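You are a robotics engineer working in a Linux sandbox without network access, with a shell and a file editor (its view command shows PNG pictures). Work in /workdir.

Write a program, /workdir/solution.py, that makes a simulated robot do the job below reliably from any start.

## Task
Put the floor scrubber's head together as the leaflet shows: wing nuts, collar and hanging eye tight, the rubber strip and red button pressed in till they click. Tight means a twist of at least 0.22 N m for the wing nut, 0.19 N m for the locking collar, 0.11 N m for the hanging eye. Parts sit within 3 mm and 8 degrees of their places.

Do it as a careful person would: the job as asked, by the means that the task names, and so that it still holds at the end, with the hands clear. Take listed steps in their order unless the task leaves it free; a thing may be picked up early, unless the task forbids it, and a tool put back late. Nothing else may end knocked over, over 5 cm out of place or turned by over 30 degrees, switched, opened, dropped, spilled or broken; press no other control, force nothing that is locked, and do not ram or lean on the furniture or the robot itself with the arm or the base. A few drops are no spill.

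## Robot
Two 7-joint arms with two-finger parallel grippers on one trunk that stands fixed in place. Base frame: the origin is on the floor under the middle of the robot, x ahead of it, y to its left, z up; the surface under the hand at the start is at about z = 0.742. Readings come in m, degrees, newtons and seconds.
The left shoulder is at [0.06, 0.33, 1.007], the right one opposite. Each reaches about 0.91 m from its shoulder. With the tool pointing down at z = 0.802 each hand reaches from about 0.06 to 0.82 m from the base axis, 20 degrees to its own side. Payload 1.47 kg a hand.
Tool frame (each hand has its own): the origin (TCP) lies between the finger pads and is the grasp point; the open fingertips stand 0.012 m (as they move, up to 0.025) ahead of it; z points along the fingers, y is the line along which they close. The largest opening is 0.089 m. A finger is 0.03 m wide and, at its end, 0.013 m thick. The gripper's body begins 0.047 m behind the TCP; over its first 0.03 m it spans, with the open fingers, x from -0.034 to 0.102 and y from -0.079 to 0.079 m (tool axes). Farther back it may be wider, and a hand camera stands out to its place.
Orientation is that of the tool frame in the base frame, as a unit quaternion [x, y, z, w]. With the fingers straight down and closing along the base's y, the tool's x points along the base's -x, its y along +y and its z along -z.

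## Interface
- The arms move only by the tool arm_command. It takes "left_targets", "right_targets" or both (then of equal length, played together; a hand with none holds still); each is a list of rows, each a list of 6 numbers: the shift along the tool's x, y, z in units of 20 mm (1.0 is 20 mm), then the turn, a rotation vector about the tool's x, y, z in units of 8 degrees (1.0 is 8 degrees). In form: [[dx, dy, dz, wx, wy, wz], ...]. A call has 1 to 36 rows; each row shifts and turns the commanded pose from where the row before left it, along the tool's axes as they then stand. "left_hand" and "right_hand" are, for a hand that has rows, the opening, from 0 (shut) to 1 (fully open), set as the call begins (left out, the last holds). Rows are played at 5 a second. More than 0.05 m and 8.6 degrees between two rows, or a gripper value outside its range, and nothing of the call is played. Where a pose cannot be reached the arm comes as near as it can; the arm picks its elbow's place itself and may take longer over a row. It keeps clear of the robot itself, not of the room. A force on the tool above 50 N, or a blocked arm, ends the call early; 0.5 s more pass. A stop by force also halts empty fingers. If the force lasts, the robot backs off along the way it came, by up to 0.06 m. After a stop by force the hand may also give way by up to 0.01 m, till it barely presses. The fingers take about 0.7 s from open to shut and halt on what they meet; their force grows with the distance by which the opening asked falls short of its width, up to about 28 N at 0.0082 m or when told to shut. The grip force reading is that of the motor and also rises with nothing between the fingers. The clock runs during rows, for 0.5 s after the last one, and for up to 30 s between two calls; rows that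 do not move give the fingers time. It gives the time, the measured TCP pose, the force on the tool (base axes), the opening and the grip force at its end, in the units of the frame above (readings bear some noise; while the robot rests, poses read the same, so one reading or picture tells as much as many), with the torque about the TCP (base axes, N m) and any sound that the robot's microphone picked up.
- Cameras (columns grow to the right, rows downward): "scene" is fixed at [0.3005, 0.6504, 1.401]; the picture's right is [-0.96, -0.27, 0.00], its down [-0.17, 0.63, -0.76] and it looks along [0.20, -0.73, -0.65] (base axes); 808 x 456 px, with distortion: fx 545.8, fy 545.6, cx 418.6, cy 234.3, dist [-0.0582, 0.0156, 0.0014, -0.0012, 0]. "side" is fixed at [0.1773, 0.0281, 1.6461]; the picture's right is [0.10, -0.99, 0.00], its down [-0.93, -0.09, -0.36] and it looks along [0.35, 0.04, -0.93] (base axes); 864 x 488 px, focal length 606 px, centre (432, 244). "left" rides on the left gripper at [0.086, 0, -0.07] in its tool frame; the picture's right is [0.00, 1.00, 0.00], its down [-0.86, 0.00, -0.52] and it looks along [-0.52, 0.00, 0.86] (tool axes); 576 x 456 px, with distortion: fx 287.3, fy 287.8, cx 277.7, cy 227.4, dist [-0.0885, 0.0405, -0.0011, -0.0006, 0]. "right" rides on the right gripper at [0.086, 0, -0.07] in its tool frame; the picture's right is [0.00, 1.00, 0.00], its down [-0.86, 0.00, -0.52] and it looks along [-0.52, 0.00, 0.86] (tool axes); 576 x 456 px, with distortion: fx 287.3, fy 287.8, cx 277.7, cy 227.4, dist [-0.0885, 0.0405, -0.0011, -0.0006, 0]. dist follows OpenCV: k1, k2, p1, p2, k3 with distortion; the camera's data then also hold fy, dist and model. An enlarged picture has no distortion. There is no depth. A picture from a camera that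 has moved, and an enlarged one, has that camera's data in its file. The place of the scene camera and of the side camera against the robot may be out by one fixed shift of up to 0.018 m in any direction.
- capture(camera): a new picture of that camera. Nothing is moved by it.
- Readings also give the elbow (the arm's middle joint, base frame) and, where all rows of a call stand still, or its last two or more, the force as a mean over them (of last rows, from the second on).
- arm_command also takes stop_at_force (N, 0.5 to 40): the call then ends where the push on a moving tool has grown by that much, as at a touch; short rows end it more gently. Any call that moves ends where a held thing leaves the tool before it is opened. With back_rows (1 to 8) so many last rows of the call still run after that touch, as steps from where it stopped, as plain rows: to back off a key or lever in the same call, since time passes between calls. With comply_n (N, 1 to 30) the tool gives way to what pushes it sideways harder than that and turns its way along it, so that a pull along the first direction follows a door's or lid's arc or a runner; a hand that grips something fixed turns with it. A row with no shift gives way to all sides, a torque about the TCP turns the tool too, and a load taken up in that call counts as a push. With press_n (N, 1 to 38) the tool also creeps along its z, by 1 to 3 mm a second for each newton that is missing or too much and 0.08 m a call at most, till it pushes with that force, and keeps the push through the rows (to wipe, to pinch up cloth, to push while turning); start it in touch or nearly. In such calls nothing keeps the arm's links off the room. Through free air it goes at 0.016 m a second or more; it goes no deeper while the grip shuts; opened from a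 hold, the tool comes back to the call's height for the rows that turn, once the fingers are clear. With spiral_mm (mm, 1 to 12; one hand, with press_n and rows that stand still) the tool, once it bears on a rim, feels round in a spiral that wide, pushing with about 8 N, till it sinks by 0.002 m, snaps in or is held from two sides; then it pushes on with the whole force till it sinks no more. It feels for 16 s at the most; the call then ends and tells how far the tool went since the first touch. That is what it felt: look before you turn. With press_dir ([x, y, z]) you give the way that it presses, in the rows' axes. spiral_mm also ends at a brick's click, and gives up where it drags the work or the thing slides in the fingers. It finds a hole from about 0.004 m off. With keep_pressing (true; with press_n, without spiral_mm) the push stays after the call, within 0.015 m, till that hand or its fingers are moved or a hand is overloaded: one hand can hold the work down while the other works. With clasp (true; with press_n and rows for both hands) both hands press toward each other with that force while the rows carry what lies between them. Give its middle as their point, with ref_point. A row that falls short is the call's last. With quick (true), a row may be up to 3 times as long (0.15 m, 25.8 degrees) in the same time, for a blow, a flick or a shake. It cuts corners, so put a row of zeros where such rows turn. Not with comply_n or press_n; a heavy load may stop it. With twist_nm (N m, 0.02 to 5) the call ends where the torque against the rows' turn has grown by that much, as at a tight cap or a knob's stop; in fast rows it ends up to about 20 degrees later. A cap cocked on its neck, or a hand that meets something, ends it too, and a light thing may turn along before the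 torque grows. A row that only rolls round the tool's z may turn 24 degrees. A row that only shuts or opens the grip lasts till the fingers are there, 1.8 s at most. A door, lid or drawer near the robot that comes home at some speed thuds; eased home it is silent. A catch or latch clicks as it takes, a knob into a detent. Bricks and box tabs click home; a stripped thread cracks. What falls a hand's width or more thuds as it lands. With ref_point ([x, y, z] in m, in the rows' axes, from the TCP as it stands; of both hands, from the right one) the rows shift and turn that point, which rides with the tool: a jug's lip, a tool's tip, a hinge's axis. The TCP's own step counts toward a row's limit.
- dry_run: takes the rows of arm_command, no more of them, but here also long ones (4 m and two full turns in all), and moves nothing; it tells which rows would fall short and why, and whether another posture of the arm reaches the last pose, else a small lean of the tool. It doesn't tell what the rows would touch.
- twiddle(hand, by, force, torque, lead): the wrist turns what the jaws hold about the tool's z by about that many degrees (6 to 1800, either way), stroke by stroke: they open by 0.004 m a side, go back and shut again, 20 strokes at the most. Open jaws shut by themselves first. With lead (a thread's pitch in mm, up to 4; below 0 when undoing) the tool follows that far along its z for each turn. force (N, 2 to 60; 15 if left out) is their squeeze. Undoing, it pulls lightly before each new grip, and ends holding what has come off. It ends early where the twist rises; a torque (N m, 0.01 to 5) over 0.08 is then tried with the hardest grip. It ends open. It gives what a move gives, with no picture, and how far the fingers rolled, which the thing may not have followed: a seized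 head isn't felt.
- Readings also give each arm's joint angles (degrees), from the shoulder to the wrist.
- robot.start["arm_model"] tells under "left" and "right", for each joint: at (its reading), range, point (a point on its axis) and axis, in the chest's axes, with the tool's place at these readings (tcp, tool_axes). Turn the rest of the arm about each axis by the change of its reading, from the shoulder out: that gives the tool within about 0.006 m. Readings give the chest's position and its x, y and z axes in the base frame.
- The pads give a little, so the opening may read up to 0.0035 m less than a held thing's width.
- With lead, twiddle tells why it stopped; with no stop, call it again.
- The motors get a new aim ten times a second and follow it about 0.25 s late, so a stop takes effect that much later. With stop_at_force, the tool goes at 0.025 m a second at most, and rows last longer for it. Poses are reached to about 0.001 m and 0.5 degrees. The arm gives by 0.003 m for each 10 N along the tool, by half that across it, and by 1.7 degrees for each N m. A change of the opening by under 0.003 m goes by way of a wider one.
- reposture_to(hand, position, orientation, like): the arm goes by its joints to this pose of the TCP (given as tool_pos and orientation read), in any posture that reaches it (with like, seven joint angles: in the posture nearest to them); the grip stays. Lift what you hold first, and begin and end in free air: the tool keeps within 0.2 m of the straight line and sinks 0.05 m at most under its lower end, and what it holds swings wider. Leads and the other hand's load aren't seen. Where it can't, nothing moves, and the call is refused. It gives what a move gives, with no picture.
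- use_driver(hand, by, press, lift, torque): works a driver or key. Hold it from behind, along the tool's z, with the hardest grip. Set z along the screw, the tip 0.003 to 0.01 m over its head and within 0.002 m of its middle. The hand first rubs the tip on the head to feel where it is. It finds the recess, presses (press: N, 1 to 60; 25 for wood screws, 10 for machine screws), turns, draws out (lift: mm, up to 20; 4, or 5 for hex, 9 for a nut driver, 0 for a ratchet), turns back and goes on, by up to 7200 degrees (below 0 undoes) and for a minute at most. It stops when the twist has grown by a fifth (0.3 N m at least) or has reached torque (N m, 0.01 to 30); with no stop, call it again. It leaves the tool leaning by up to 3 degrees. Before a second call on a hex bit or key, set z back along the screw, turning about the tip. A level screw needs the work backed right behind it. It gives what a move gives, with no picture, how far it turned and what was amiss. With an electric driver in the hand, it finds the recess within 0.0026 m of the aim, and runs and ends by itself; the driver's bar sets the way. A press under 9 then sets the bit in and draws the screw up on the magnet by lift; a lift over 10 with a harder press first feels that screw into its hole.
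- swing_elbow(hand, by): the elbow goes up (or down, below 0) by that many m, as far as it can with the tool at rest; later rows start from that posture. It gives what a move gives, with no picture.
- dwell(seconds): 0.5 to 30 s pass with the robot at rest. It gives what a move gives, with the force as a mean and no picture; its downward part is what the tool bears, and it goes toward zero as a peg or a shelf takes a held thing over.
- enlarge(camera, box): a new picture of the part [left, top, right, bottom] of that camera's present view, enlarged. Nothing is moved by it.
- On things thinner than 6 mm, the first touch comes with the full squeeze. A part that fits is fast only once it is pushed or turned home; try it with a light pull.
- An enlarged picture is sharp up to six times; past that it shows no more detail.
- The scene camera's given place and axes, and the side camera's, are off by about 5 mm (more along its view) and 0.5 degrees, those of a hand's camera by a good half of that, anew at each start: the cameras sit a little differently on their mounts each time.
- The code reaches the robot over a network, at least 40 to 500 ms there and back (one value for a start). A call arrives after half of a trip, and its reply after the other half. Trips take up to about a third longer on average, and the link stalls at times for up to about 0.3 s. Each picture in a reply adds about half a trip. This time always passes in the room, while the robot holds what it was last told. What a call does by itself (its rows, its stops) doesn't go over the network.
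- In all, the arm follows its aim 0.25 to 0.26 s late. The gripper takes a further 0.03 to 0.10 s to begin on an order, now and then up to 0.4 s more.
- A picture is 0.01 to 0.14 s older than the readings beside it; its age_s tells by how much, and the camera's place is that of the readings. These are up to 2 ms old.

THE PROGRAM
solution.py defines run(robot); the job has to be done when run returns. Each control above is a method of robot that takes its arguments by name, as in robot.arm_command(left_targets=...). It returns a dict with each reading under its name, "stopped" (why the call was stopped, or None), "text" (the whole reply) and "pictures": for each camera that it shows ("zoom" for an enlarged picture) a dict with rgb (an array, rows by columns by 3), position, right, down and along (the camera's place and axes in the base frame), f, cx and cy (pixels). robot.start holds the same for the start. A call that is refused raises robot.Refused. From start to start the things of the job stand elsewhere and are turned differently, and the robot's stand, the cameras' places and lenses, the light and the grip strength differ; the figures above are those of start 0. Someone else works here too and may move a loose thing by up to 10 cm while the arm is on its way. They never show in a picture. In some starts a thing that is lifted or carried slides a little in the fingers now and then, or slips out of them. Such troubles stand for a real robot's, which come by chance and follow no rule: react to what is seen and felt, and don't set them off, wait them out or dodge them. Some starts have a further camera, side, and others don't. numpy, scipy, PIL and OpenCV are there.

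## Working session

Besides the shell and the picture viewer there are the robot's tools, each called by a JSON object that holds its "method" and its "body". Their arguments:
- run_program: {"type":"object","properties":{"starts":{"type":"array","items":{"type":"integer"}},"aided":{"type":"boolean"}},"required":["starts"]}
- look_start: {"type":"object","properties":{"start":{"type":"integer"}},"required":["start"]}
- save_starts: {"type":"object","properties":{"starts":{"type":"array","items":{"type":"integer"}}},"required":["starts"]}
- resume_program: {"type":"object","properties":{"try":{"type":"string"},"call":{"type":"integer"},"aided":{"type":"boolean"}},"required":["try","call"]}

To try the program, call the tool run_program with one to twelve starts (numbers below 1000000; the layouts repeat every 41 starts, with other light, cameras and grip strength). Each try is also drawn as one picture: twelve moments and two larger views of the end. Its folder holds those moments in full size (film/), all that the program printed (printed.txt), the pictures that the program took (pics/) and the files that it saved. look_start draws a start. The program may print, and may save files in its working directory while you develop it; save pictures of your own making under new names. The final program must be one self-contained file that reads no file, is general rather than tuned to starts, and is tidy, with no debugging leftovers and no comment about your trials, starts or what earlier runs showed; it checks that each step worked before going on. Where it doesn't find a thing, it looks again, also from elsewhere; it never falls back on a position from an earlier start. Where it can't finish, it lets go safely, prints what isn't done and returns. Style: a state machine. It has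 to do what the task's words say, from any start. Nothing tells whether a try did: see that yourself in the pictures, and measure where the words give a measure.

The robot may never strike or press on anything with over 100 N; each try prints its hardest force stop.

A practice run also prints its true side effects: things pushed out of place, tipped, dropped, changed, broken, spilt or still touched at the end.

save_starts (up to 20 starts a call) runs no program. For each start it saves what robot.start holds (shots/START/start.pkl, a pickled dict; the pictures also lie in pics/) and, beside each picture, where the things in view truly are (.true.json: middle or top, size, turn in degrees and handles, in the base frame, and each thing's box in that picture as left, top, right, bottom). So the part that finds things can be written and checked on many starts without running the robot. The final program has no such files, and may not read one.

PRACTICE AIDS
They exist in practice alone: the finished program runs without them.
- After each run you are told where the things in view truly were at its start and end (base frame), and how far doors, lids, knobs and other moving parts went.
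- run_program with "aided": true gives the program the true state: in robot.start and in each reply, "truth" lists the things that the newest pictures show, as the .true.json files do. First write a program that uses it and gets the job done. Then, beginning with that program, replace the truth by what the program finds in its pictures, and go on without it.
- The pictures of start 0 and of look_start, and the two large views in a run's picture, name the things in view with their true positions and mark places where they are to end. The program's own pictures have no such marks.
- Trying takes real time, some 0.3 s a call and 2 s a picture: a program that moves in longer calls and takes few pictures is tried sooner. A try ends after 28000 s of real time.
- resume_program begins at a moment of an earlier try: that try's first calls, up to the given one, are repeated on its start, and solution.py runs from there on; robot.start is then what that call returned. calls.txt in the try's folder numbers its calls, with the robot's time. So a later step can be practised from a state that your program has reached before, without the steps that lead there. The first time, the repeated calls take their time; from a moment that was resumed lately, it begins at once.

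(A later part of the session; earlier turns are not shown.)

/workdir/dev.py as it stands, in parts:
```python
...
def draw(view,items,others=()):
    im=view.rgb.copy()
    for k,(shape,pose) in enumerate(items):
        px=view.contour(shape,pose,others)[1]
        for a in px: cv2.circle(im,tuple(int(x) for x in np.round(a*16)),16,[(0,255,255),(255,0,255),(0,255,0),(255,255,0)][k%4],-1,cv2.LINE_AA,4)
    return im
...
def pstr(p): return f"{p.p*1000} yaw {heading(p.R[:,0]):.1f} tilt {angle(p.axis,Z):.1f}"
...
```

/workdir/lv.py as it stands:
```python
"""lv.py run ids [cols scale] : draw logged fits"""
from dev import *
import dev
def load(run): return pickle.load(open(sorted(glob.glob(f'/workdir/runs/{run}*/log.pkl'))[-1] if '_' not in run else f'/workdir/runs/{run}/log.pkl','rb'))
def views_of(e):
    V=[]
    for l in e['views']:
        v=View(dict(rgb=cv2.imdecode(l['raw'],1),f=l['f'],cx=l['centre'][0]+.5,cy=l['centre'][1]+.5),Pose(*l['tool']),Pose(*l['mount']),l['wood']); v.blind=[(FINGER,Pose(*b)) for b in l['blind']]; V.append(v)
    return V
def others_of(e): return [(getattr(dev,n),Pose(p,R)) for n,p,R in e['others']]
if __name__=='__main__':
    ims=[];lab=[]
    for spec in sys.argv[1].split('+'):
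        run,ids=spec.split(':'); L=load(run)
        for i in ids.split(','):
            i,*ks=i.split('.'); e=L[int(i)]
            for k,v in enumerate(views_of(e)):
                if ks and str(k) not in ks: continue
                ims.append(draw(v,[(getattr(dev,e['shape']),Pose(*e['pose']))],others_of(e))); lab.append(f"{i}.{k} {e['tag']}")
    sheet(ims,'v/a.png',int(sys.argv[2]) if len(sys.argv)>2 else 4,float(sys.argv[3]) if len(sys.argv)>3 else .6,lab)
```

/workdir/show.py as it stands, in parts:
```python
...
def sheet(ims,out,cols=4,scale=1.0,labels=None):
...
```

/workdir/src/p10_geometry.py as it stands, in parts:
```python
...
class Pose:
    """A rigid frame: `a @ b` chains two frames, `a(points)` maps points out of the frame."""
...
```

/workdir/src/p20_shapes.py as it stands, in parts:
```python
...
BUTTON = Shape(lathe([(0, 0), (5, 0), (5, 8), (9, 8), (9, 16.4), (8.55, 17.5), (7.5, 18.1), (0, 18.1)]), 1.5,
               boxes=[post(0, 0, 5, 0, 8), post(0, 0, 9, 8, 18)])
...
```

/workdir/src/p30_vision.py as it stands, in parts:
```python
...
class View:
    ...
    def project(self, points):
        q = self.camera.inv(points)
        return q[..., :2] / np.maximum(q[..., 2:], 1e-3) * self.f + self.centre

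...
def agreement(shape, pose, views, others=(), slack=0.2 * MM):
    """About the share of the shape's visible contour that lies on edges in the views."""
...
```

{"method": "run_program", "body": {"starts": [1,14]}}

```text
start 1: the program ran to its end; ended at 92 s after 20 calls; force stops 0; side effects: none; picture: runs/027_start1/film.png
truly, at the start (base frame, m): scrubber block middle [0.641, 0.033, 0.78], turned -84.0 degrees; socket plate middle [0.562, 0.131, 0.766], turned -88.0 degrees; collet middle [0.706, 0.24, 0.755], turned 121.0 degrees; wing nut middle [0.699, 0.289, 0.754], turned -3.0 degrees; wing nut middle [0.708, -0.058, 0.754], turned -86.0 degrees; locking collar middle [0.554, -0.034, 0.755], turned -27.0 degrees; rubber strip middle [0.71, 0.09, 0.76], turned -90.0 degrees; colour button middle [0.513, 0.111, 0.753], turned 49.0 degrees; hanging eye middle [0.603, -0.194, 0.763], turned 11.0 degrees; rail post middle [0.465, -0.288, 0.827], turned -90.0 degrees; rail post middle [0.465, -0.348, 0.827], turned -90.0 degrees; short peg middle [0.375, -0.288, 0.782], turned -90.0 degrees; new washer middle [0.575, 0.33, 0.757], turned -90.0 degrees; short peg middle [0.31, -0.288, 0.782], turned -90.0 degrees; short peg middle [0.375, -0.345, 0.782], turned -90.0 degrees; cross handle middle [0.612, 0.465, 0.888], turned -90.0 degrees
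truly, at the end (base frame, m): scrubber block middle [0.641, 0.033, 0.78], turned -84.0 degrees; socket plate middle [0.562, 0.131, 0.766], turned -88.0 degrees; collet middle [0.706, 0.24, 0.755], turned 121.0 degrees; wing nut middle [0.699, 0.289, 0.754], turned -3.0 degrees; wing nut middle [0.708, -0.058, 0.754], turned -86.0 degrees; locking collar middle [0.554, -0.034, 0.755], turned -27.0 degrees; rubber strip middle [0.71, 0.09, 0.76], turned -90.0 degrees; colour button middle [0.513, 0.111, 0.753], turned 49.0 degrees; hanging eye middle [0.603, -0.194, 0.763], turned 11.0 degrees; rail post middle [0.465, -0.348, 0.827], turned -90.0 degrees; cross handle middle [0.612, 0.465, 0.888], turned -90.0 degrees; rail post middle [0.465, -0.288, 0.827], turned -90.0 degrees; chrome shroud middle [0.612, 0.465, 0.855], turned -90.0 degrees; brass headgear middle [0.612, 0.465, 0.863], turned -90.0 degrees; short peg middle [0.375, -0.345, 0.782], turned -90.0 degrees; short peg middle [0.31, -0.345, 0.782], turned -90.0 degrees
20.3 2.7 right j [ 80.  -69.8 -52.7 120.9 -49.8 107.4  50.5] az -15 spin -1 elbow [  54.7 -597.1 1136. ] t 52
hold gap 3.5 1.9 right j [ 132.2 -100.   -81.9  101.3  -65.2   59.4  -42.9] az 26 spin 63 elbow [ 289.3 -509.6  964.2] t 56
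view gap 10.1 5.0 right j [175.5 -70.6 -91.3  64.4 -69.5  94.5 -70.5] az 34 spin 97 elbow [ 338.3 -300.2 1102.1] t 59
view gap 13.5 3.6 right j [ 159.1  -60.2 -105.9   77.4  -62.9   68.   130.7] az 23 spin -102 elbow [ 322.3 -374.7 1140.1] t 67
park gap 18.3 2.6 right j [ 80.2 -69.9 -52.4 120.6 -50.  107.7  50.5] az -15 spin -1 elbow [  57.8 -597.  1134.7] t 72
swing right j [ 15.2 -25.4 -25.3 125.8  -9.1  78.2   9.7] az -15 spin -1 elbow [ -18.7 -375.  1291.2] t 74
t: 73.8
left_tool_pos: [0.4205, 0.4197, 1.0597]
left_orientation: [0.993, 0.119, 0.004, 0.0]
left_ft_force: [-0.3, 0.4, -0.3]
left_moment: [-0.01, 0.01, 0.0]
left_gripper_width: 0.0888
left_finger_force: 0.1
left_joint angles: [18.4, -24.3, -26.3, 122.7, -10.7, 79.0, 9.9]
left_elbow: [-0.0053, 0.379, 1.2939]
right_tool_pos: [0.4076, -0.422, 1.0461]
right_orientation: [0.991, -0.136, -0.005, -0.015]
right_ft_force: [-0.2, 0.6, 0.7]
right_moment: [0.0, 0.03, 0.01]
right_gripper_width: 0.0889
right_finger_force: 0.0
right_joint angles: [15.2, -25.4, -25.3, 125.8, -9.1, 78.2, 9.7]
right_elbow: [-0
hold gap 6.0 1.6 right j [  29.    30.2  -21.8  101.    72.7   65.7 -120.7] az 26 spin 63 elbow [ 237.  -255.  1236.8] t 78
park gap 10.3 1.3 right j [ 15.9 -24.8 -25.2 124.1  -9.7  79.    9.8] az -15 spin -0 elbow [  -9.3 -370.2 1298. ] t 82
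repost right j [-12.8 -21.1  -0.8 122.6  -0.6  78.4   0.6] az -14 spin -0 elbow [   6.7 -321.  1301.2] t 84
t: 83.8
left_tool_pos: [0.4204, 0.4197, 1.0597]
left_orientation: [0.993, 0.119, 0.004, 0.0]
left_ft_force: [-0.4, -0.1, 0.7]
left_moment: [0.0, 0.03, 0.0]
left_gripper_width: 0.0888
left_finger_force: 0.0
left_joint angles: [18.4, -24.3, -26.3, 122.7, -10.7, 79.0, 9.9]
left_elbow: [-0.0053, 0.379, 1.2939]
right_tool_pos: [0.4201, -0.4198, 1.0604]
right_orientation: [0.993, -0.122, 0.001, 0.003]
right_ft_force: [-0.6, -0.4, -0.1]
right_moment: [-0.01, -0.02, 0.01]
right_gripper_width: 0.0889
right_finger_force: 0.0
right_joint angles: [-12.8, -21.1, -0.8, 122.6, -0.6, 78.4, 0.6]
right_elbow: [
hold gap 1.4 0.6 right j [   4.    28.9    9.3  100.6   58.2   55.8 -114.8] az 26 spin 64 elbow [ 245.3 -307.8 1237.7] t 88
park gap 0.9 0.3 right j [-12.  -21.1  -1.7 122.6  -0.4  78.5   0.7] az -14 spin -0 elbow [   7.  -318.8 1300.7] t 92

start 14: the program ran to its end; ended at 84 s after 20 calls; force stops 0; side effects: none; picture: runs/027_start14/film.png
truly, at the start (base frame, m): scrubber block middle [0.599, 0.116, 0.78], turned -89.0 degrees; socket plate middle [0.496, 0.233, 0.766], turned -98.0 degrees; collet middle [0.522, 0.101, 0.755], turned -87.0 degrees; wing nut middle [0.528, 0.337, 0.75], turned -146.0 degrees; wing nut middle [0.463, 0.114, 0.754], turned 100.0 degrees; locking collar middle [0.518, 0.029, 0.755], turned -133.0 degrees; rubber strip middle [0.66, 0.19, 0.76], turned -90.0 degrees; colour button middle [0.534, -0.074, 0.753], turned -96.0 degrees; hanging eye middle [0.602, -0.058, 0.763], turned 145.0 degrees; rail post middle [0.415, -0.188, 0.827], turned -90.0 degrees; rail post middle [0.415, -0.248, 0.827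], turned -90.0 degrees; short peg middle [0.325, -0.188, 0.782], turned -90.0 degrees; short peg middle [0.325, -0.245, 0.782], turned -90.0 degrees; short peg middle [0.26, -0.188, 0.782], turned -90.0 degrees; short peg middle [0.26, -0.245, 0.782], turned -90.0 degrees; cross handle middle [0.562, 0.565, 0.888], turned -90.0 degrees
truly, at the end (base frame, m): scrubber block middle [0.599, 0.116, 0.78], turned -89.0 degrees; socket plate middle [0.496, 0.233, 0.766], turned -98.0 degrees; collet middle [0.522, 0.101, 0.755], turned -87.0 degrees; wing nut middle [0.528, 0.337, 0.75], turned -146.0 degrees; wing nut middle [0.463, 0.114, 0.754], turned 100.0 degrees; locking collar middle [0.518, 0.029, 0.755], turned -133.0 degrees; rubber strip middle [0.66, 0.19, 0.76], turned -90.0 degrees; colour button middle [0.534, -0.074, 0.753], turned -96.0 degrees; hanging eye middle [0.602, -0.058, 0.763], turned 145.0 degrees; cross handle middle [0.562, 0.565, 0.888], turned -90.0 degrees; chrome shroud middle [0.562, 0.565, 0.855], turned -90.0 degrees; rail post middle [0.415, -0.248, 0.827], turned -90.0 degrees; cloth rail middle [0.48, -0.45, 0.759], turned -90.0 degrees; drainer frame middle [0.325, -0.45, 0.76], turned -90.0 degrees; new washer middle [0.525, 0.43, 0.757], turned -90.0 degrees; rail post middle [0.415, -0.188, 0.827], turned -90.0 degrees

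park gap 19.5 2.7 right j [ 71.6 -60.  -54.2 122.1 -43.5  98.6  43.6] az -15 spin -1 elbow [  25.4 -568.9 1178.7] t 48
hold gap 4.3 1.7 right j [132.1 -99.3 -82.8 101.9 -64.9  58.2 -43.3] az 26 spin 63 elbow [ 292.2 -510.9  966.5] t 52
view gap 8.7 5.2 right j [175.  -70.7 -90.7  65.2 -69.8  94.2 -70.3] az 35 spin 97 elbow [ 342.  -304.  1102.9] t 54
view gap 11.8 3.4 right j [ 159.5  -60.8 -105.    76.3  -63.5   69.5  130.5] az 23 spin -102 elbow [ 323.1 -374.  1138.9] t 61
park gap 17.7 2.4 right j [ 81.1 -70.4 -52.6 120.3 -50.5 108.1  50.7] az -15 spin -1 elbow [  60.1 -599.  1133.5] t 65
swing right j [ 19.6 -25.9 -28.7 125.5 -10.5  78.4  11.1] az -15 spin -1 elbow [ -14.1 -385.  1291.9] t 67
t: 67.2
left_tool_pos: [0.4202, 0.4199, 1.0601]
left_orientation: [0.993, 0.121, 0.0, 0.001]
left_ft_force: [0.7, -1.2, 0.2]
left_moment: [-0.05, 0.03, 0.02]
left_gripper_width: 0.0889
left_finger_force: 0.1
left_joint angles: [27.1, -26.0, -32.9, 122.1, -13.9, 80.4, 13.2]
left_elbow: [-0.0051, 0.3966, 1.29]
right_tool_pos: [0.4096, -0.4219, 1.0454]
right_orientation: [0.991, -0.135, -0.006, -0.016]
right_ft_force: [0.5, 0.3, 0.3]
right_moment: [-0.03, 0.02, -0.01]
right_gripper_width: 0.0887
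right_finger_force: 0.1
right_joint angles: [19.6, -25.9, -28.7, 125.5, -10.5, 78.4, 11.1]
right_elbow
hold gap 5.0 1.8 right j [  34.3   31.7  -28.8  100.5   75.3   68.7 -120.9] az 26 spin 63 elbow [ 234.6 -239.4 1233.2] t 71
park gap 10.3 1.4 right j [ 20.9 -25.9 -29.1 124.1 -11.4  79.2  11.4] az -15 spin -0 elbow [  -8.3 -388.  1292.3] t 75
repost right j [-13.3 -21.   -0.7 122.4  -0.3  78.6   0. ] az -14 spin 0 elbow [   7.8 -318.3 1301. ] t 76
t: 76.5
left_tool_pos: [0.4202, 0.4199, 1.0601]
left_orientation: [0.993, 0.121, 0.0, 0.001]
left_ft_force: [0.5, 0.3, 0.8]
left_moment: [-0.03, 0.02, 0.0]
left_gripper_width: 0.0889
left_finger_force: 0.0
left_joint angles: [27.1, -26.0, -32.9, 122.1, -13.9, 80.4, 13.2]
left_elbow: [-0.0051, 0.3966, 1.29]
right_tool_pos: [0.4202, -0.42, 1.0604]
right_orientation: [0.993, -0.121, 0.0, 0.0]
right_ft_force: [0.1, 0.2, -0.1]
right_moment: [-0.01, -0.03, 0.01]
right_gripper_width: 0.0887
right_finger_force: 0.1
right_joint angles: [-13.3, -21.0, -0.7, 122.4, -0.3, 78.6, 0.0]
right_elbow: [0.0078, 
hold gap 1.9 0.3 right j [   3.5   29.1    9.9  100.7   57.8   55.2 -115.2] az 26 spin 64 elbow [ 247.1 -310.9 1236.4] t 80
park gap 1.4 0.3 right j [-12.4 -21.1  -1.6 122.4  -0.3  78.6   0.3] az -14 spin 0 elbow [   5.2 -318.  1298.8] t 84
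```

```bash
cd /workdir; head -14 runs/027_start1/printed.txt; head -14 runs/027_start14/printed.txt
```

```text
start left j [  71.1  -20.7  -41.5  122.7  -14.2   73.4 -144.4] az 23 spin -157 elbow [  73.5  404.3 1296. ] t 0
start right j [  21.3   -3.     4.1  106.8    0.2   76.2 -154.7] az 26 spin 154 elbow [  92.7 -313.6 1303.1] t 0
park left j [ 18.6 -24.3 -26.5 122.7 -10.7  79.    9.9] az -14 spin -0 elbow [  -5.3  379.  1293.9] t 6
park gap 0.5 0.3 right j [-13.7 -21.1  -0.4 122.6  -0.1  78.4  -0.2] az -14 spin 0 elbow [   5.  -316.  1298.6] t 13
hold gap 0.5 0.2 right j [   3.5   28.8   10.2  100.8   57.5   54.9 -114.7] az 26 spin 64 elbow [ 244.7 -310.7 1239.8] t 17
view gap 1.0 0.3 right j [ 34.2  41.7   1.2  63.4  -0.6  75.1 -99.8] az 35 spin 100 elbow [ 253.8 -195.7 1191.7] t 20
view gap 1.0 0.1 right j [ 48.1  41.8 -36.5  75.5  28.9  56.2  85. ] az 24 spin -100 elbow [ 237.1 -180.4 1196.5] t 27
park gap 2.0 0.2 right j [ 43.  -31.7 -43.9 121.2 -21.6  83.2  20.3] az -14 spin 0 elbow [  -4.3 -437.4 1276.6] t 32
hold gap 1.8 0.0 right j [ 135.5  -64.  -105.3  103.9  -17.5   38.4  -69.4] az 26 spin 64 elbow [ 286.7 -484.5 1123.8] t 36
view gap 7.8 5.3 right j [175.2 -70.5 -91.2  65.  -69.3  93.8 -70.5] az 35 spin 97 elbow [ 338.  -303.  1104.7] t 40
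view gap 13.5 3.4 right j [ 159.3  -60.  -106.1   77.2  -62.9   68.1  130.6] az 23 spin -102 elbow [ 323.4 -374.6 1141. ] t 47
park gap 20.3 2.7 right j [ 80.  -69.8 -52.7 120.9 -49.8 107.4  50.5] az -15 spin -1 elbow [  54.7 -597.1 1136. ] t 52
hold gap 3.5 1.9 right j [ 132.2 -100.   -81.9  101.3  -65.2   59.4  -42.9] az 26 spin 63 elbow [ 289.3 -509.6  964.2] t 56
view gap 10.1 5.0 right j [175.5 -70.6 -91.3  64.4 -69.5  94.5 -70.5] az 34 spin 97 elbow [ 338.3 -300.2 1102.1] t 59
start left j [  80.7  -50.9  -42.   122.4  -31.7   98.6 -134.1] az 10 spin -170 elbow [  62.1  535.4 1225.2] t 0
start right j [  25.4   -3.4    5.5  113.8    0.3   69.6 -149.2] az 31 spin 149 elbow [  87.1 -311.2 1303.3] t 0
park left j [ 27.4 -26.  -33.2 122.  -14.   80.4  13.3] az -14 spin -0 elbow [  -5.1  396.6 1290. ] t 6
park gap 0.7 0.2 right j [-13.2 -20.9  -0.7 122.6  -0.3  78.4   0.1] az -14 spin 0 elbow [   4.6 -314.8 1299.5] t 13
hold gap 1.1 0.1 right j [   3.8   29.     9.8  100.6   57.6   55.1 -114.8] az 26 spin 64 elbow [ 245.7 -307.7 1239.3] t 16
view gap 1.2 0.1 right j [ 34.6  41.4   0.8  64.1  -0.5  74.4 -99.7] az 35 spin 100 elbow [ 251.6 -196.3 1193.3] t 19
view gap 1.6 0.3 right j [ 47.8  41.8 -36.1  75.4  28.8  56.1  85.1] az 24 spin -100 elbow [ 235.8 -182.7 1197.4] t 26
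park gap 1.5 0.2 right j [ 44.  -32.3 -44.5 121.3 -22.1  83.3  20.9] az -14 spin 0 elbow [  -4.3 -442.  1276.3] t 30
hold gap 2.2 0.3 right j [ 135.1  -65.  -104.7  103.8  -19.4   39.   -67.9] az 26 spin 64 elbow [ 288.8 -483.6 1120.9] t 34
view gap 9.2 5.1 right j [175.5 -65.9 -98.3  65.4 -62.4  90.  -71.7] az 34 spin 97 elbow [ 332.7 -301.4 1119.9] t 37
view gap 12.2 4.0 right j [ 163.3  -51.3 -119.    78.3  -49.3   60.4  126.3] az 23 spin -102 elbow [ 307.2 -355.9 1168.4] t 44
park gap 19.5 2.7 right j [ 71.6 -60.  -54.2 122.1 -43.5  98.6  43.6] az -15 spin -1 elbow [  25.4 -568.9 1178.7] t 48
hold gap 4.3 1.7 right j [132.1 -99.3 -82.8 101.9 -64.9  58.2 -43.3] az 26 spin 63 elbow [ 292.2 -510.9  966.5] t 52
view gap 8.7 5.2 right j [175.  -70.7 -90.7  65.2 -69.8  94.2 -70.3] az 35 spin 97 elbow [ 342.  -304.  1102.9] t 54
```

```bash
cd /workdir; cat src/p30_vision.py; python lv.py 026_start14:90,92,94,97,105,108 4 .55
```

```text
# ---------------------------------------------------------------- pictures and model fitting

class View:
    """An undistorted picture, with the tool's frame when it was taken and the camera's frame on the tool."""

    def __init__(self, picture, tool, mount, wood):
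        self.tool, self.mount, self.wood = tool, mount, wood
        self.rgb = picture['rgb']
        self.f, self.centre = picture['f'], np.array([picture['cx'], picture['cy']]) - 0.5
        self.size = np.array(self.rgb.shape[1::-1])
        self.blind = []
        self._slopes = self._tones = None

    @property
    def camera(self):
        return self.tool @ self.mount

    def project(self, points):
        q = self.camera.inv(points)
        return q[..., :2] / np.maximum(q[..., 2:], 1e-3) * self.f + self.centre

    def scale(self, point):
        """Pixels for each metre at that point."""
        return self.f / max(self.camera.inv(point)[2], 0.02)

    def sees(self, points, others=()):
        """Which points lie in the picture, hidden neither by the fingers nor by other (shape, pose) pairs."""
        pixels = self.project(points)
        seen = np.all((pixels > 3) & (pixels < self.size - 4), axis=-1)
        columns, rows = pixels[seen].astype(int).T
        seen[seen] = self.rgb[rows, columns].any(1)
        for shape, pose in [*self.blind, *others]:
            if seen.any():
                seen[seen] = ~shape.hides(pose.inv(self.camera.p), pose.inv(points[seen]))
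        return seen

    def slopes(self):
        """Colour gradients along the columns and rows, of the logarithm so that shade matters little."""
        if self._slopes is None:
            image = cv2.GaussianBlur(np.log(self.rgb.astype(np.float32) + 25), (0, 0), 0.8)
            self._slopes = [cv2.Scharr(image, -1, dx, 1 - dx, scale=1 / 32) for dx in (1, 0)]
        return self._slopes

    def tones(self):
        """Brightness, redness and yellowness of each pixel, against those of the wooden board."""
        if self._tones is None:
            r, g, b = np.log(self.rgb.astype(np.float32) + 8).transpose(2, 0, 1)
            tones = np.dstack([(r + g + b) / 3, r - g - self.wood[0], g - b - self.wood[1]]).astype(np.float32)
            some = tones[::8, ::8]
            tones[..., 0] -= np.average(some[..., 0], weights=np.exp(-(some[..., 1:] ** 2).sum(2) / 0.003) + 1e-4)
            self._tones = tones
        return self._tones

    def adjust(self, mount, wood):
        self.mount, self.wood, self._tones = mount, wood, None

    def tones_at(self, points):
        pixels = self.project(points).astype(np.float32)
        return cv2.remap(self.tones(), pixels[None], None, cv2.INTER_LINEAR, borderMode=cv2.BORDER_REPLICATE)[0]

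    def contour(self, shape, pose, others=()):
        """The shape's visible edge points, with their pixels, normals and drawn lengths in the picture."""
        index = shape.outline(pose.inv(self.camera.p))
        index = index[self.sees(pose(shape.points[index]), others)]
        points = pose(shape.points[index])
        pixels = self.project(points)
        along = self.project(points + shape.stretches[index] @ pose.R.T) - pixels
        return points, pixels, unit(along[:, ::-1] * [1, -1]), np.linalg.norm(along, axis=1)

    def edge_profiles(self, pixels, normals, reach):
        """How clearly an edge crosses each normal (0 to 1, and raw), pixel by pixel to both sides."""
        steps = np.arange(-reach, reach + 1)
        line = pixels[:, None] + steps[:, None] * normals[:, None]
        tangents = normals[:, ::-1] * [1, -1]
        gx, gy = (sum(cv2.remap(g, (line + k * tangents[:, None]).astype(np.float32), None, cv2.INTER_LINEAR)
                      for k in (-1.5, 0, 1.5)) / 3 for g in self.slopes())
        across = np.linalg.norm(gx * normals[:, None, :1] + gy * normals[:, None, 1:], axis=2)
        whole = np.sqrt((gx ** 2 + gy ** 2).sum(2)) + 1e-6
        return across ** 2 / (across ** 2 + EDGE_CONTRAST ** 2) * (across / whole) ** 8, across

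    def edge_offsets(self, pixels, normals, spread):
        """For each contour point the way to the likeliest edge, in pixels, and how clear that edge is."""
        reach = int(np.ceil(2.5 * spread)) + 1
        clear, raw = self.edge_profiles(pixels, normals, reach)
        steps = np.arange(1 - reach, reach)
        before, here, after = raw[:, :-2], raw[:, 1:-1], raw[:, 2:]
        merit = clear[:, 1:-1] * ((here >= before) & (here > after))
        best = (merit * here ** 0.25 * np.exp(-0.5 * (steps / spread) ** 2)).argmax(1)
        pick = np.arange(len(pixels)), best
        fine = 0.5 * (before - after)[pick] / np.minimum((before - 2 * here + after)[pick], -1e-9)
        return steps[best] + np.clip(fine, -0.5, 0.5), merit[pick]


EDGE_CONTRAST = 0.025
EDGE_NOISE = 0.12 * MM

# How far a fit may be expected to shift (mm) and turn (degrees), and over how many mm it looks for edges.
LEVEL, UPRIGHT, FREE = (6, 6, 0, 0, 0, 12), (6, 6, 3, 0, 0, 12), (4, 4, 3, 10, 10, 12)
COARSE, FINE = (3.0, 2.0, 1.2, 0.7), (1.2, 0.7, 0.4, 0.25, 0.15)


def measure_edges(view, shape, pose, spread, others=()):
    """Matches of a shape's contour with the picture: points, pixels' normals, offsets in pixels and weights."""
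    points, pixels, normals, lengths = view.contour(shape, pose, others)
    if len(points) < 5:
        return None
    spread = max(spread * view.scale(pose(shape.centre)), 1.2)
    offsets, clear = view.edge_offsets(pixels, normals, spread)
    return points, normals, offsets, lengths / lengths.mean() * clear / (1 + (offsets / spread) ** 2) ** 2


def pixel_slopes(view, points, normals):
    """How far each contour pixel moves along its normal for a shift of its point."""
    camera = view.camera
    q = camera.inv(points)
    inner = np.c_[normals, -np.einsum('ij,ij->i', normals, q[:, :2]) / q[:, 2]]
    return (inner * view.f / q[:, 2:]) @ camera.R.T


def fit(shape, pose, views, leeway, spreads, others=(), frame=None):
    """Draws the shape onto the edges in the views; the leeway holds along the axes of `frame`."""
    frame = frame or Pose(pose(shape.centre))
    scale = np.r_[np.multiply(leeway[:3], MM), np.radians(leeway[3:])]
    inner, x = frame.inv @ pose, np.zeros(6)
    for spread in np.repeat(spreads, 2) * MM:
        pivot = frame(x[:3] * scale[:3])
        H, g = np.eye(6), -x
        for view in views:
            found = measure_edges(view, shape, pose, spread, others)
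            if found:
                points, normals, offsets, weights = found
                slopes = pixel_slopes(view, points, normals)
                J = np.c_[slopes @ frame.R, np.cross(points - pivot, slopes) @ frame.R] * scale
                noise = max(max(EDGE_NOISE, 0.3 * spread) * view.scale(pivot), 0.5)
                weights = weights * min(0.3, 14 / len(weights)) / noise ** 2
                H = H + J.T @ (J * weights[:, None])
                g = g + J.T @ (offsets * weights)
        x = x + np.linalg.solve(H, g)
        pose = frame @ Pose().nudged(x * scale) @ inner
    return pose


def all_round(values, normals, weights):
    """The weighted mean of values along a contour, lowered where only edges of one direction bear it out."""
    weights = weights / weights.sum()
    sizes, axes = np.linalg.eigh((normals.T * weights) @ normals)
    u, v = (normals @ axes / np.sqrt(sizes + 0.01)).T
    mean, c, s = np.tensordot(np.array([u * u + v * v, u * u - v * v, 2 * u * v]) * weights / 2, values, 1)
    return mean - 0.6 * np.hypot(c, s)


def agreement(shape, pose, views, others=(), slack=0.2 * MM):
    """About the share of the shape's visible contour that lies on edges in the views."""
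    shares, weights = [0.0], [0.3 * shape.radius]
    for view in views:
        points, pixels, normals, lengths = view.contour(shape, pose, others)
        if len(points) >= 5:
            scale = view.scale(pose(shape.centre))
            spread = max(slack * scale, 1.0)
            offsets, clear = view.edge_offsets(pixels, normals, spread)
            shares.append(all_round(clear * np.exp(-0.5 * (offsets / spread) ** 2), normals, lengths))
            weights.append(lengths.sum() / scale)
    return float(np.average(shares, weights=weights))


def calibrate(shape, guesses, views):
    """Fits a level shape and the camera's frame on the tool together, from a first fit in each view; gives both."""
    first, start = views[0].mount, guesses[0]
    leeway = np.r_[20 * MM, 20 * MM, 0.1, np.full(3, 3 * MM), np.full(3, 0.004)]

    def frames(x):
        step = x * leeway
        return start.nudged(np.r_[step[:2], 0, 0, 0, step[2]]), first.nudged(step[3:])

    def misses(x, matches):
        pose, mount = frames(x)
        rows = [4 * x]
        for view, points, pixels, normals, weights in matches:
            view.mount = mount
            rows.append(((view.project(pose(points)) - pixels) * normals).sum(1) * np.sqrt(weights))
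        return np.concatenate(rows)

    x = np.zeros(9)
    for spread in (0.5, 0.7, 0.4, 0.25, 0.15):
        matches = []
        for view, guess in zip(views, guesses):
            found = measure_edges(view, shape, guess, spread * MM)
            if found:
                points, normals, offsets, weights = found
                matches.append((view, guess.inv(points), view.project(points) + offsets[:, None] * normals,
                                normals, weights))
        x = least_squares(misses, x, args=(matches,), loss='soft_l1').x
        pose, mount = frames(x)
        guesses = [pose] * len(views)
        for view in views:
            view.mount = mount
    return pose, mount
```

View /workdir/v/a.png

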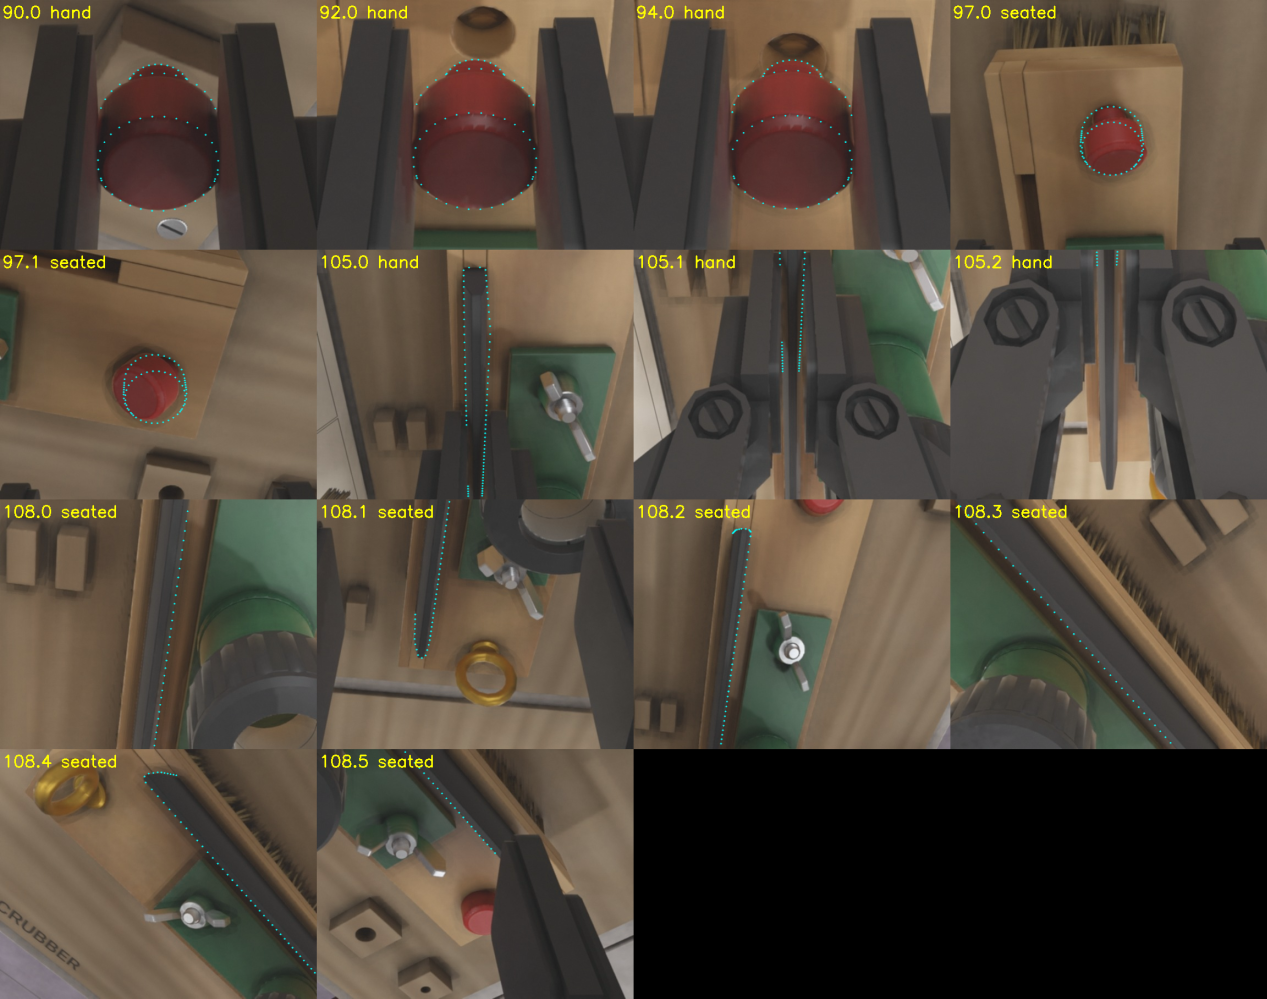

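```bash
cd /workdir; sed -n 60,170p src/p20_shapes.py; cat > t.py <<'EOF'
from lv import *
L=load('026_start14')
ims=[];lab=[]
for i in (90,):
    e=L[i]; V=views_of(e); O=others_of(e); g=Pose(*e['guess']); pin=Pose(*e['pinched'])
    snug=fit(BUTTON,g,V,(0.3,0.1,0.3,1,3,1.5),FINE,O,pin)
    for n,p in (('guess',g),('snug',snug),('res',Pose(*e['pose']))):
        print(n,agreement(BUTTON,p,V,O),pstr(p)); ims.append(draw(V[0],[(BUTTON,p)],O)); lab.append(n)
for i in (89,100):
    e=L[i]; V=views_of(e); O=others_of(e)
    for v in V[:2]:
        im=draw(v,[(BUTTON,Pose(*e['pose']))],O); c=v.project(Pose(*e['pose'])(BUTTON.centre)).astype(int)
        ims.append(cv2.resize(im[max(c[1]-114,0):c[1]+114,max(c[0]-144,0):c[0]+144],(576,456),interpolation=cv2.INTER_CUBIC)); lab.append(str(i))
sheet(ims,'v/a.png',4,.65,lab)
EOF
python t.py
```

```text
class Shape:
    """Points along the edges of a solid, from which its outline in any view is picked.

    `openings` are (outline, height) pairs: the rims of holes in a face that looks up.
    `boxes` are the room that it takes up. A solid that is `dark` shows no edges within its outline.
    """

    def __init__(self, faces, spacing, openings=(), boxes=(), dark=False):
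        self.boxes = list(boxes)
        self.dots = dotted(boxes, 7 * MM) if boxes else None
        edges, triangles = {}, []
        for f in faces:
            normal = unit(np.cross(f[1] - f[0], f[2] - f[0]))
            triangles += [f[[0, i, i + 1]] for i in range(1, len(f) - 1)]
            for a, b in zip(f, np.roll(f, -1, 0)):
                key = frozenset((tuple(a.round(4) + 0), tuple(b.round(4) + 0)))
                edges.setdefault(key, [a, b, spacing]).append(normal)
        lines = [(*e, e[3] @ e[4] < 0.82 and not dark) for e in edges.values() if len(e) == 5 and e[3] @ e[4] < 0.9999]
        for outline, z in openings:
            ring = np.array([(*a, z) for a in outline])
            lines += [(a, b, spacing, Z, Z, True) for a, b in zip(ring, np.roll(ring, -1, 0))]
        rows = []
        for a, b, step, n1, n2, sharp in lines:
            count = max(1, round(np.linalg.norm(b - a) / step))
            stretch = (b - a) / count * MM
            rows += [np.r_[a * MM + stretch * (i + 0.5), stretch, n1, n2, sharp] for i in range(count)]
        rows = np.array(rows)
        self.points, self.stretches, self.n1, self.n2 = np.split(rows[:, :12], 4, axis=1)
        self.sharp = rows[:, 12] > 0
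        self.triangles = np.array(triangles) * MM
        self.centre = (self.points.min(0) + self.points.max(0)) / 2
        self.radius = float(np.linalg.norm(self.points - self.centre, axis=1).max())
        self.corners = np.unique(self.triangles.reshape(-1, 3).round(6), axis=0)
        self.skin = self.sprinkle(30)

    def sprinkle(self, count):
        """So many points spread evenly over the surface."""
        a, b, c = self.triangles.transpose(1, 0, 2)
        area = np.cumsum(np.linalg.norm(np.cross(b - a, c - a), axis=1))
        k = np.searchsorted(area, (np.arange(count) + 0.5) / count * area[-1])
        u, v = (np.arange(count)[:, None] * [0.7549, 0.5698] + 0.5).T[..., None] % 1
        return a[k] + np.sqrt(u) * ((b - a)[k] + v * (c - b)[k])

    def hides(self, eye, points):
        """Which of the points the solid hides from the eye, all in its own frame."""
        a, b, c = (self.triangles[:, i] - eye for i in range(3))
        normal = np.cross(b - a, c - a)
        depth = np.einsum('ij,ij->i', normal, a)
        front = depth < 0
        a, b, c, normal, depth = a[front], b[front], c[front], normal[front], depth[front]
        rays = points - eye
        rays = (rays - 0.3 * MM * unit(rays)).T
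        hit = normal @ rays < depth[:, None]
        for u, v in ((a, b), (b, c), (c, a)):
            hit &= np.cross(u, v) @ rays <= 0
        return hit.any(0)

    def facing(self, eye):
        """Indices of the edge points that would show from the eye if nothing hid them."""
        sight = eye - self.points
        f1, f2 = np.einsum('ij,ij->i', self.n1, sight) > 0, np.einsum('ij,ij->i', self.n2, sight) > 0
        return np.flatnonzero((f1 != f2) | (self.sharp & f1))

    def outline(self, eye):
        index = self.facing(eye)
        return index[~self.hides(eye, self.points[index])]


ON_EDGE = turn(X, 90)
STUDS = [(-60, -7), (60, -7)]
EYE_HOLE, BUTTON_HOLE, SLOT_Y = (-118, -7), (118, -7), 21
STUD = lathe([(0, 0), (2.95, 0), (2.95, 18.7), (2, 20.1), (0, 20.1)], 16)
WING = placed(prism([(6, 1), (16.8, 12.7), (16.3, 18.8), (12, 19.8), (4.3, 8.6)], -1.4, 1.4), R=ON_EDGE)

BLOCK = Shape(prism(rectangle(-135, 135, -28.9, 28.9), -22.5, 0) + [f for s in STUDS for f in placed(STUD, (*s, 0))],
              2.0, [(circle(*EYE_HOLE, 2.95), 0), (circle(*BUTTON_HOLE, 5.37), 0),
                    (rectangle(-100.3, 100.3, SLOT_Y - 3.33, SLOT_Y + 3.33), 0)],
              [box(-135, 135, -29, 29, -52, 0)] + [post(*s, 3, 0, 20) for s in STUDS])
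PLATE = Shape(prism(rectangle(-73.9, 73.9, -16.9, 16.9), 0, 4.9)
              + lathe([(15, 4.9), (15, 42.9), (13.9, 44), (12.4, 44), (12.4, 4.9)]),
              2.0, [(circle(x, 0, 3.7), 4.9) for x in (-60, 60)], [box(-74, 74, -17, 17, 0, 5), post(0, 0, 15.5, 5, 44)])
NUT = Shape(lathe([(3.35, 0), (6.9, 0), (5.6, 9.9), (3.35, 9.9)], 24) + WING + placed(WING, R=turn(Z, 180)), 1.0,
            boxes=[post(0, 0, 7, 0, 10), box(-17, 17, -1.5, 1.5, 3, 20)])
COLLET = Shape(lathe([(9.5, 0), (11.55, 0), (11.55, 12), (15.1, 12), (13.2, 21), (9.5, 21)]), 1.5,
               boxes=[post(0, 0, 11.6, 0, 12), post(0, 0, 15.2, 12, 21)])
COLLAR = Shape(lathe([(16, 0), (20, 0), (20, 20.5), (18.5, 22), (11.5, 22), (11.5, 18.5), (16, 18.5)]), 1.5,
               boxes=[post(0, 0, 20, 0, 22)])
EYE = Shape(lathe([(0, 0), (2.2, 0), (2.2, 8.5), (6, 8.5), (6, 10.7), (0, 10.7)], 16)
            + placed(lathe(circle(10.55, 0, 2.25, 16)), (0, 0, 23.5), ON_EDGE), 1.5,
            boxes=[post(0, 0, 2.2, 0, 9), post(0, 0, 6, 8.5, 10.7), box(-12.8, 12.8, -2.3, 2.3, 10.7, 36.3)])
BUTTON = Shape(lathe([(0, 0), (5, 0), (5, 8), (9, 8), (9, 16.4), (8.55, 17.5), (7.5, 18.1), (0, 18.1)]), 1.5,
               boxes=[post(0, 0, 5, 0, 8), post(0, 0, 9, 8, 18)])
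STRIP = Shape(placed(prism([(-2.9, 0), (2.9, 0), (2.9, 24.6), (1.15, 32), (-1.15, 32), (-2.9, 24.6)], -100, 100),
                     R=turn(Z, 90) @ ON_EDGE), 2.5, boxes=[box(-100, 100, -3, 3, 0, 32)], dark=True)

# The board that the job lies on; all that is fixed on and around it is given from the middle of its top.
BOARD_LEVEL, BLOCK_LEVEL = 0.744, 0.796
BOARD = Shape(prism(rectangle(-110, 110, -225, 225), -4, 0) + prism(rectangle(-73, -44, -146.5, -117.5), 0, 11)
              + prism(rectangle(-70.5, -46.5, -204, -180), 0, 11),
              3.0, [(circle(x, y, 3.8), 0) for x in (-101.5, 101.5) for y in (-216.5, 216.5)])
GROUND = [box(-900, 900, -900, 900, -200, -4), box(-110, 110, -225, 225, -20, 0), box(-110, 110, 240, 700, -20, 0),
          box(-450, -40, -800, -258, -20, 0)]
LEAFLETS = (moved([box(0, 30, -215, 700, 0, 325)], Pose((0.116, 0, 0), turn(Y, 36)))
            + moved([box(0, 30, -800, -335, 0, 325)], Pose((0.018, 0, 0), turn(Y, 36))))
HOLDERS = [box(-73, -44, -146.5, -117.5, 0, 11), box(-70.5, -46.5, -204, -180, 0, 11), post(19.5, 190, 5, 0, 10),
           post(19.5, -190, 5, 0, 10), box(72, 98, 2, 22, 0, 16), box(72, 98, 148, 168, 0, 16)]
OTHER_JOBS = [post(-50, 325, 11, 0, 27), box(-78, 52, 390, 532, 0, 8), post(-15, 460, 60, 0, 155),
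              post(-160, -293, 12, 0, 168), post(-160, -353, 12, 0, 168), box(-177, -137, -377, -273, 0, 16),
              box(-330, -235, -365, -280, 0, 78), box(-450, -40, -800, -380, 0, 60)]
CLIPS = Pose((0.085, 0.085, 0), turn(Z, 90))

guess 0.32401440413085913 [534.92 -74.33 776.84] yaw -152.9 tilt 0.1
snug 0.35421226325361743 [534.4  -74.61 776.78] yaw -152.9 tilt 3.2
res 0.4599037246601514 [531.85 -76.03 774.92] yaw -152.9 tilt 5.9
```

View /workdir/v/a.png

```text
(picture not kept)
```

```bash
cd /workdir; cat shapefit.py | head -60; cat > t.py <<'EOF'
from lv import *
L=load('026_start14')
ims=[];lab=[]
for i in (90,92):
    e=L[i]; V=views_of(e)
    im=np.clip((V[0].rgb/255.)**.6*255*1.15,0,255).astype(np.uint8)[80:420,140:440]
    ims.append(cv2.resize(im,None,fx=2.4,fy=2.4,interpolation=cv2.INTER_CUBIC)); lab.append(str(i))
sheet(ims,'v/a.png',2,1,lab)
EOF
python t.py
```

```text
from dev import *
UP=turn(X,90)
def block(d):
    f=prism(rectangle(-d['L'],d['L'],-d['W'],d['W']),-d['T'],0)
    for s in(-1,1): f+=placed(lathe([(0,0),(d['sr'],0),(d['sr'],d['sh']-d['sc']),(d['st'],d['sh']),(0,d['sh'])],16),(s*d['sx'],d['y'],0))
    return Shape(f,1.5,[(circle(-d['ex'],d['y'],d['er']),0),(circle(d['bx'],d['y'],d['br']),0),(rectangle(-d['sl'],d['sl'],d['s0'],d['s1']),0)])
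def plate(d):
    f=prism(rectangle(-d['L'],d['L'],-d['W'],d['W']),0,d['T'])+lathe([(d['ro'],d['T']),(d['ro'],d['H']-d['c']),(d['rt'],d['H']),(d['ri'],d['H']),(d['ri'],d['T'])])
    return Shape(f,1.5,[(circle(s*d['hx'],0,d['hr']),d['T']) for s in(-1,1)])
def collet(d): return Shape(lathe([(d['ri'],0),(d['rs'],0),(d['rs'],d['hs']),(d['ro'],d['hs']),(d['rt'],d['H']),(d['ri'],d['H'])]),1.5)
def collar(d): return Shape(lathe([(16,0),(d['ro'],0),(d['ro'],d['H']-d['c']),(d['rt'],d['H']),(d['ri'],d['H']),(d['ri'],d['H']-d['t']),(16,d['H']-d['t'])]),1.5)
def button(d): return Shape(lathe([(0,0),(d['rs'],0),(d['rs'],d['hs']),(d['ro'],d['hs']),(d['ro'],d['H']-d['c']),(d['rt'],d['H']),(0,d['H'])]),1)
def eye(d):
    f=lathe([(0,0),(d['rs'],0),(d['rs'],d['hs']),(d['rc'],d['hs']),(d['rc'],d['hc']),(0,d['hc'])],16)
    return Shape(f+placed(lathe(circle(d['R'],0,d['r'],16)),(0,0,d['zc']),UP),1.5)
def nut(d):
    f=lathe([(d['ri'],0),(d['r0'],0),(d['r1'],d['h']),(d['ri'],d['h'])],24)
    w=placed(prism([(d['x0'],d['z0']),(d['x1'],d['z1']),(d['x2'],d['z2']),(d['x3'],d['z3']),(d['x4'],d['z4'])],-d['t'],d['t']),R=UP)
    return Shape(f+w+placed(w,R=turn(Z,180)),1)
def strip(d):
    return Shape(placed(prism([(-d['w'],0),(d['w'],0),(d['w'],d['h']),(d['t'],d['H']),(-d['t'],d['H']),(-d['w'],d['h'])],-d['L'],d['L']),R=turn(Z,90)@UP),2)
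M={'block':(block,dict(L=135,W=29,T=24,sr=2.7,sh=20,sc=1,st=2.2,sx=60,y=-7,ex=118,er=3,bx=118,br=5.4,sl=100.4,s0=17.7,s1=24.3),(0.593,0.031,0.796),-88,('blockL','blockR')),
'plate':(plate,dict(L=74,W=17,T=4,ro=15,H=44,c=1,rt=14,ri=12,hx=60,hr=3.5),(0.504,0.171,0.744),-87,('plate','platew')),
'collet':(collet,dict(ri=9,rs=11.5,hs=11,ro=15,rt=12.5,H=21),(0.526,0.055,0.744),0,('collet',)),
'collar':(collar,dict(ro=20,H=22,c=2,rt=18.5,ri=11,t=3),(0.522,-0.034,0.744),0,('collar',)),
'button':(button,dict(rs=5,hs=8,ro=9,H=18,c=1.5,rt=7.5),(0.655,-0.082,0.744),0,('button',)),
'eye':(eye,dict(rs=2.3,hs=8,rc=6,hc=10.5,R=11.2,r=2.2,zc=23.5),(0.612,-0.158,0.744),-98,('eye',)),
'nut':(nut,dict(ri=3,r0=7,r1=5.5,h=9.5,x0=5,z0=2,x1=17,z1=12.5,x2=16.5,z2=18.5,x3=12.5,z3=19.5,x4=4.5,z4=8.5,t=1.4),(0.463,-0.050,0.744),-107,('nutR',)),
'strip':(strip,dict(w=3,h=22,t=1,H=32,L=100),(0.66,0.141,0.744),-90,('stripL',))}
L=pickle.load(open('runs/006_start0/log.pkl','rb'))
CAL={'left':np.array([2.6,0.5,2.7,0.5,1.45,3.7]),'right':np.array([-1.5,1.8,-5.5,-1.46,1.1,5.1])}
def views(tags,hand=None):
    return [View(p,Pose(*p['tool']),mountx(CAL[p['cam']])) for p in L if p['tag'] in tags and p['cam']==(hand or p['cam'])]
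def joint(make,d,pose,V,keys,freedom=LEVEL,cal=None,spreads=(.5,.4,.3,.2,.15,.15,.1,.1)):
    d=dict(d)
    for sp in spreads:
        S=make(d); dS=[]
        for k in keys:
            S2=make({**d,k:d[k]+1e-3})
            if S2.points.shape!=S.points.shape: S2=make({**d,k:d[k]-1e-3}); dS.append(-(S2.points-S.points)*1e6)
            else: dS.append((S2.points-S.points)*1e6)
        Js,rs,ws=[],[],[]
        for v in V:
            if cal is not None: v.mount=mountx(cal)
            i,px,n=v.contour(S,pose)
            if len(i)<5: continue
            s=max(sp*MM*v.scale(pose.p),1.2); o,c=v.edge_offsets(px,n,s); P=pose(S.points[i]); sl=pixel_slopes(v,P,n)
            J=[np.c_[sl,np.cross(P-pose.p,sl)/S.radius]@freedom.T]+[np.einsum('ij,ij->i',x[i]@pose.R.T,sl)[:,None] for x in dS]
            if cal is not None: J+=[-np.cross(P-v.camera.p,sl)@v.camera.R,-sl@(v.tool@NOM).R]
            Js.append(np.concatenate(J,1)*MM);rs.append(o);ws.append(c/(1+(o/s)**2)**2)
        J,r,w=map(np.concatenate,(Js,rs,ws))
        x=np.linalg.solve(J.T@(J*w[:,None])+np.eye(J.shape[1])*(20 if cal is None else 1),J.T@(r*w))
        n=len(freedom); pose=pose.nudged(x[:n]@freedom*MM*np.repeat([1,1/S.radius],3))
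        for k,dx in zip(keys,x[n:]): d[k]+=dx
        if cal is not None: cal=cal+x[-6:]
    return d,pose,cal,np.sqrt((w*r*r).sum()/w.sum())
if __name__=='__main__':
    make,d,p,yaw,tags=M['block']
    for h in('left','right'):
        V=views(tags,h); S=make(d); pose=fit(S,Pose(p,turn(Z,yaw)),V,UPRIGHT)
```

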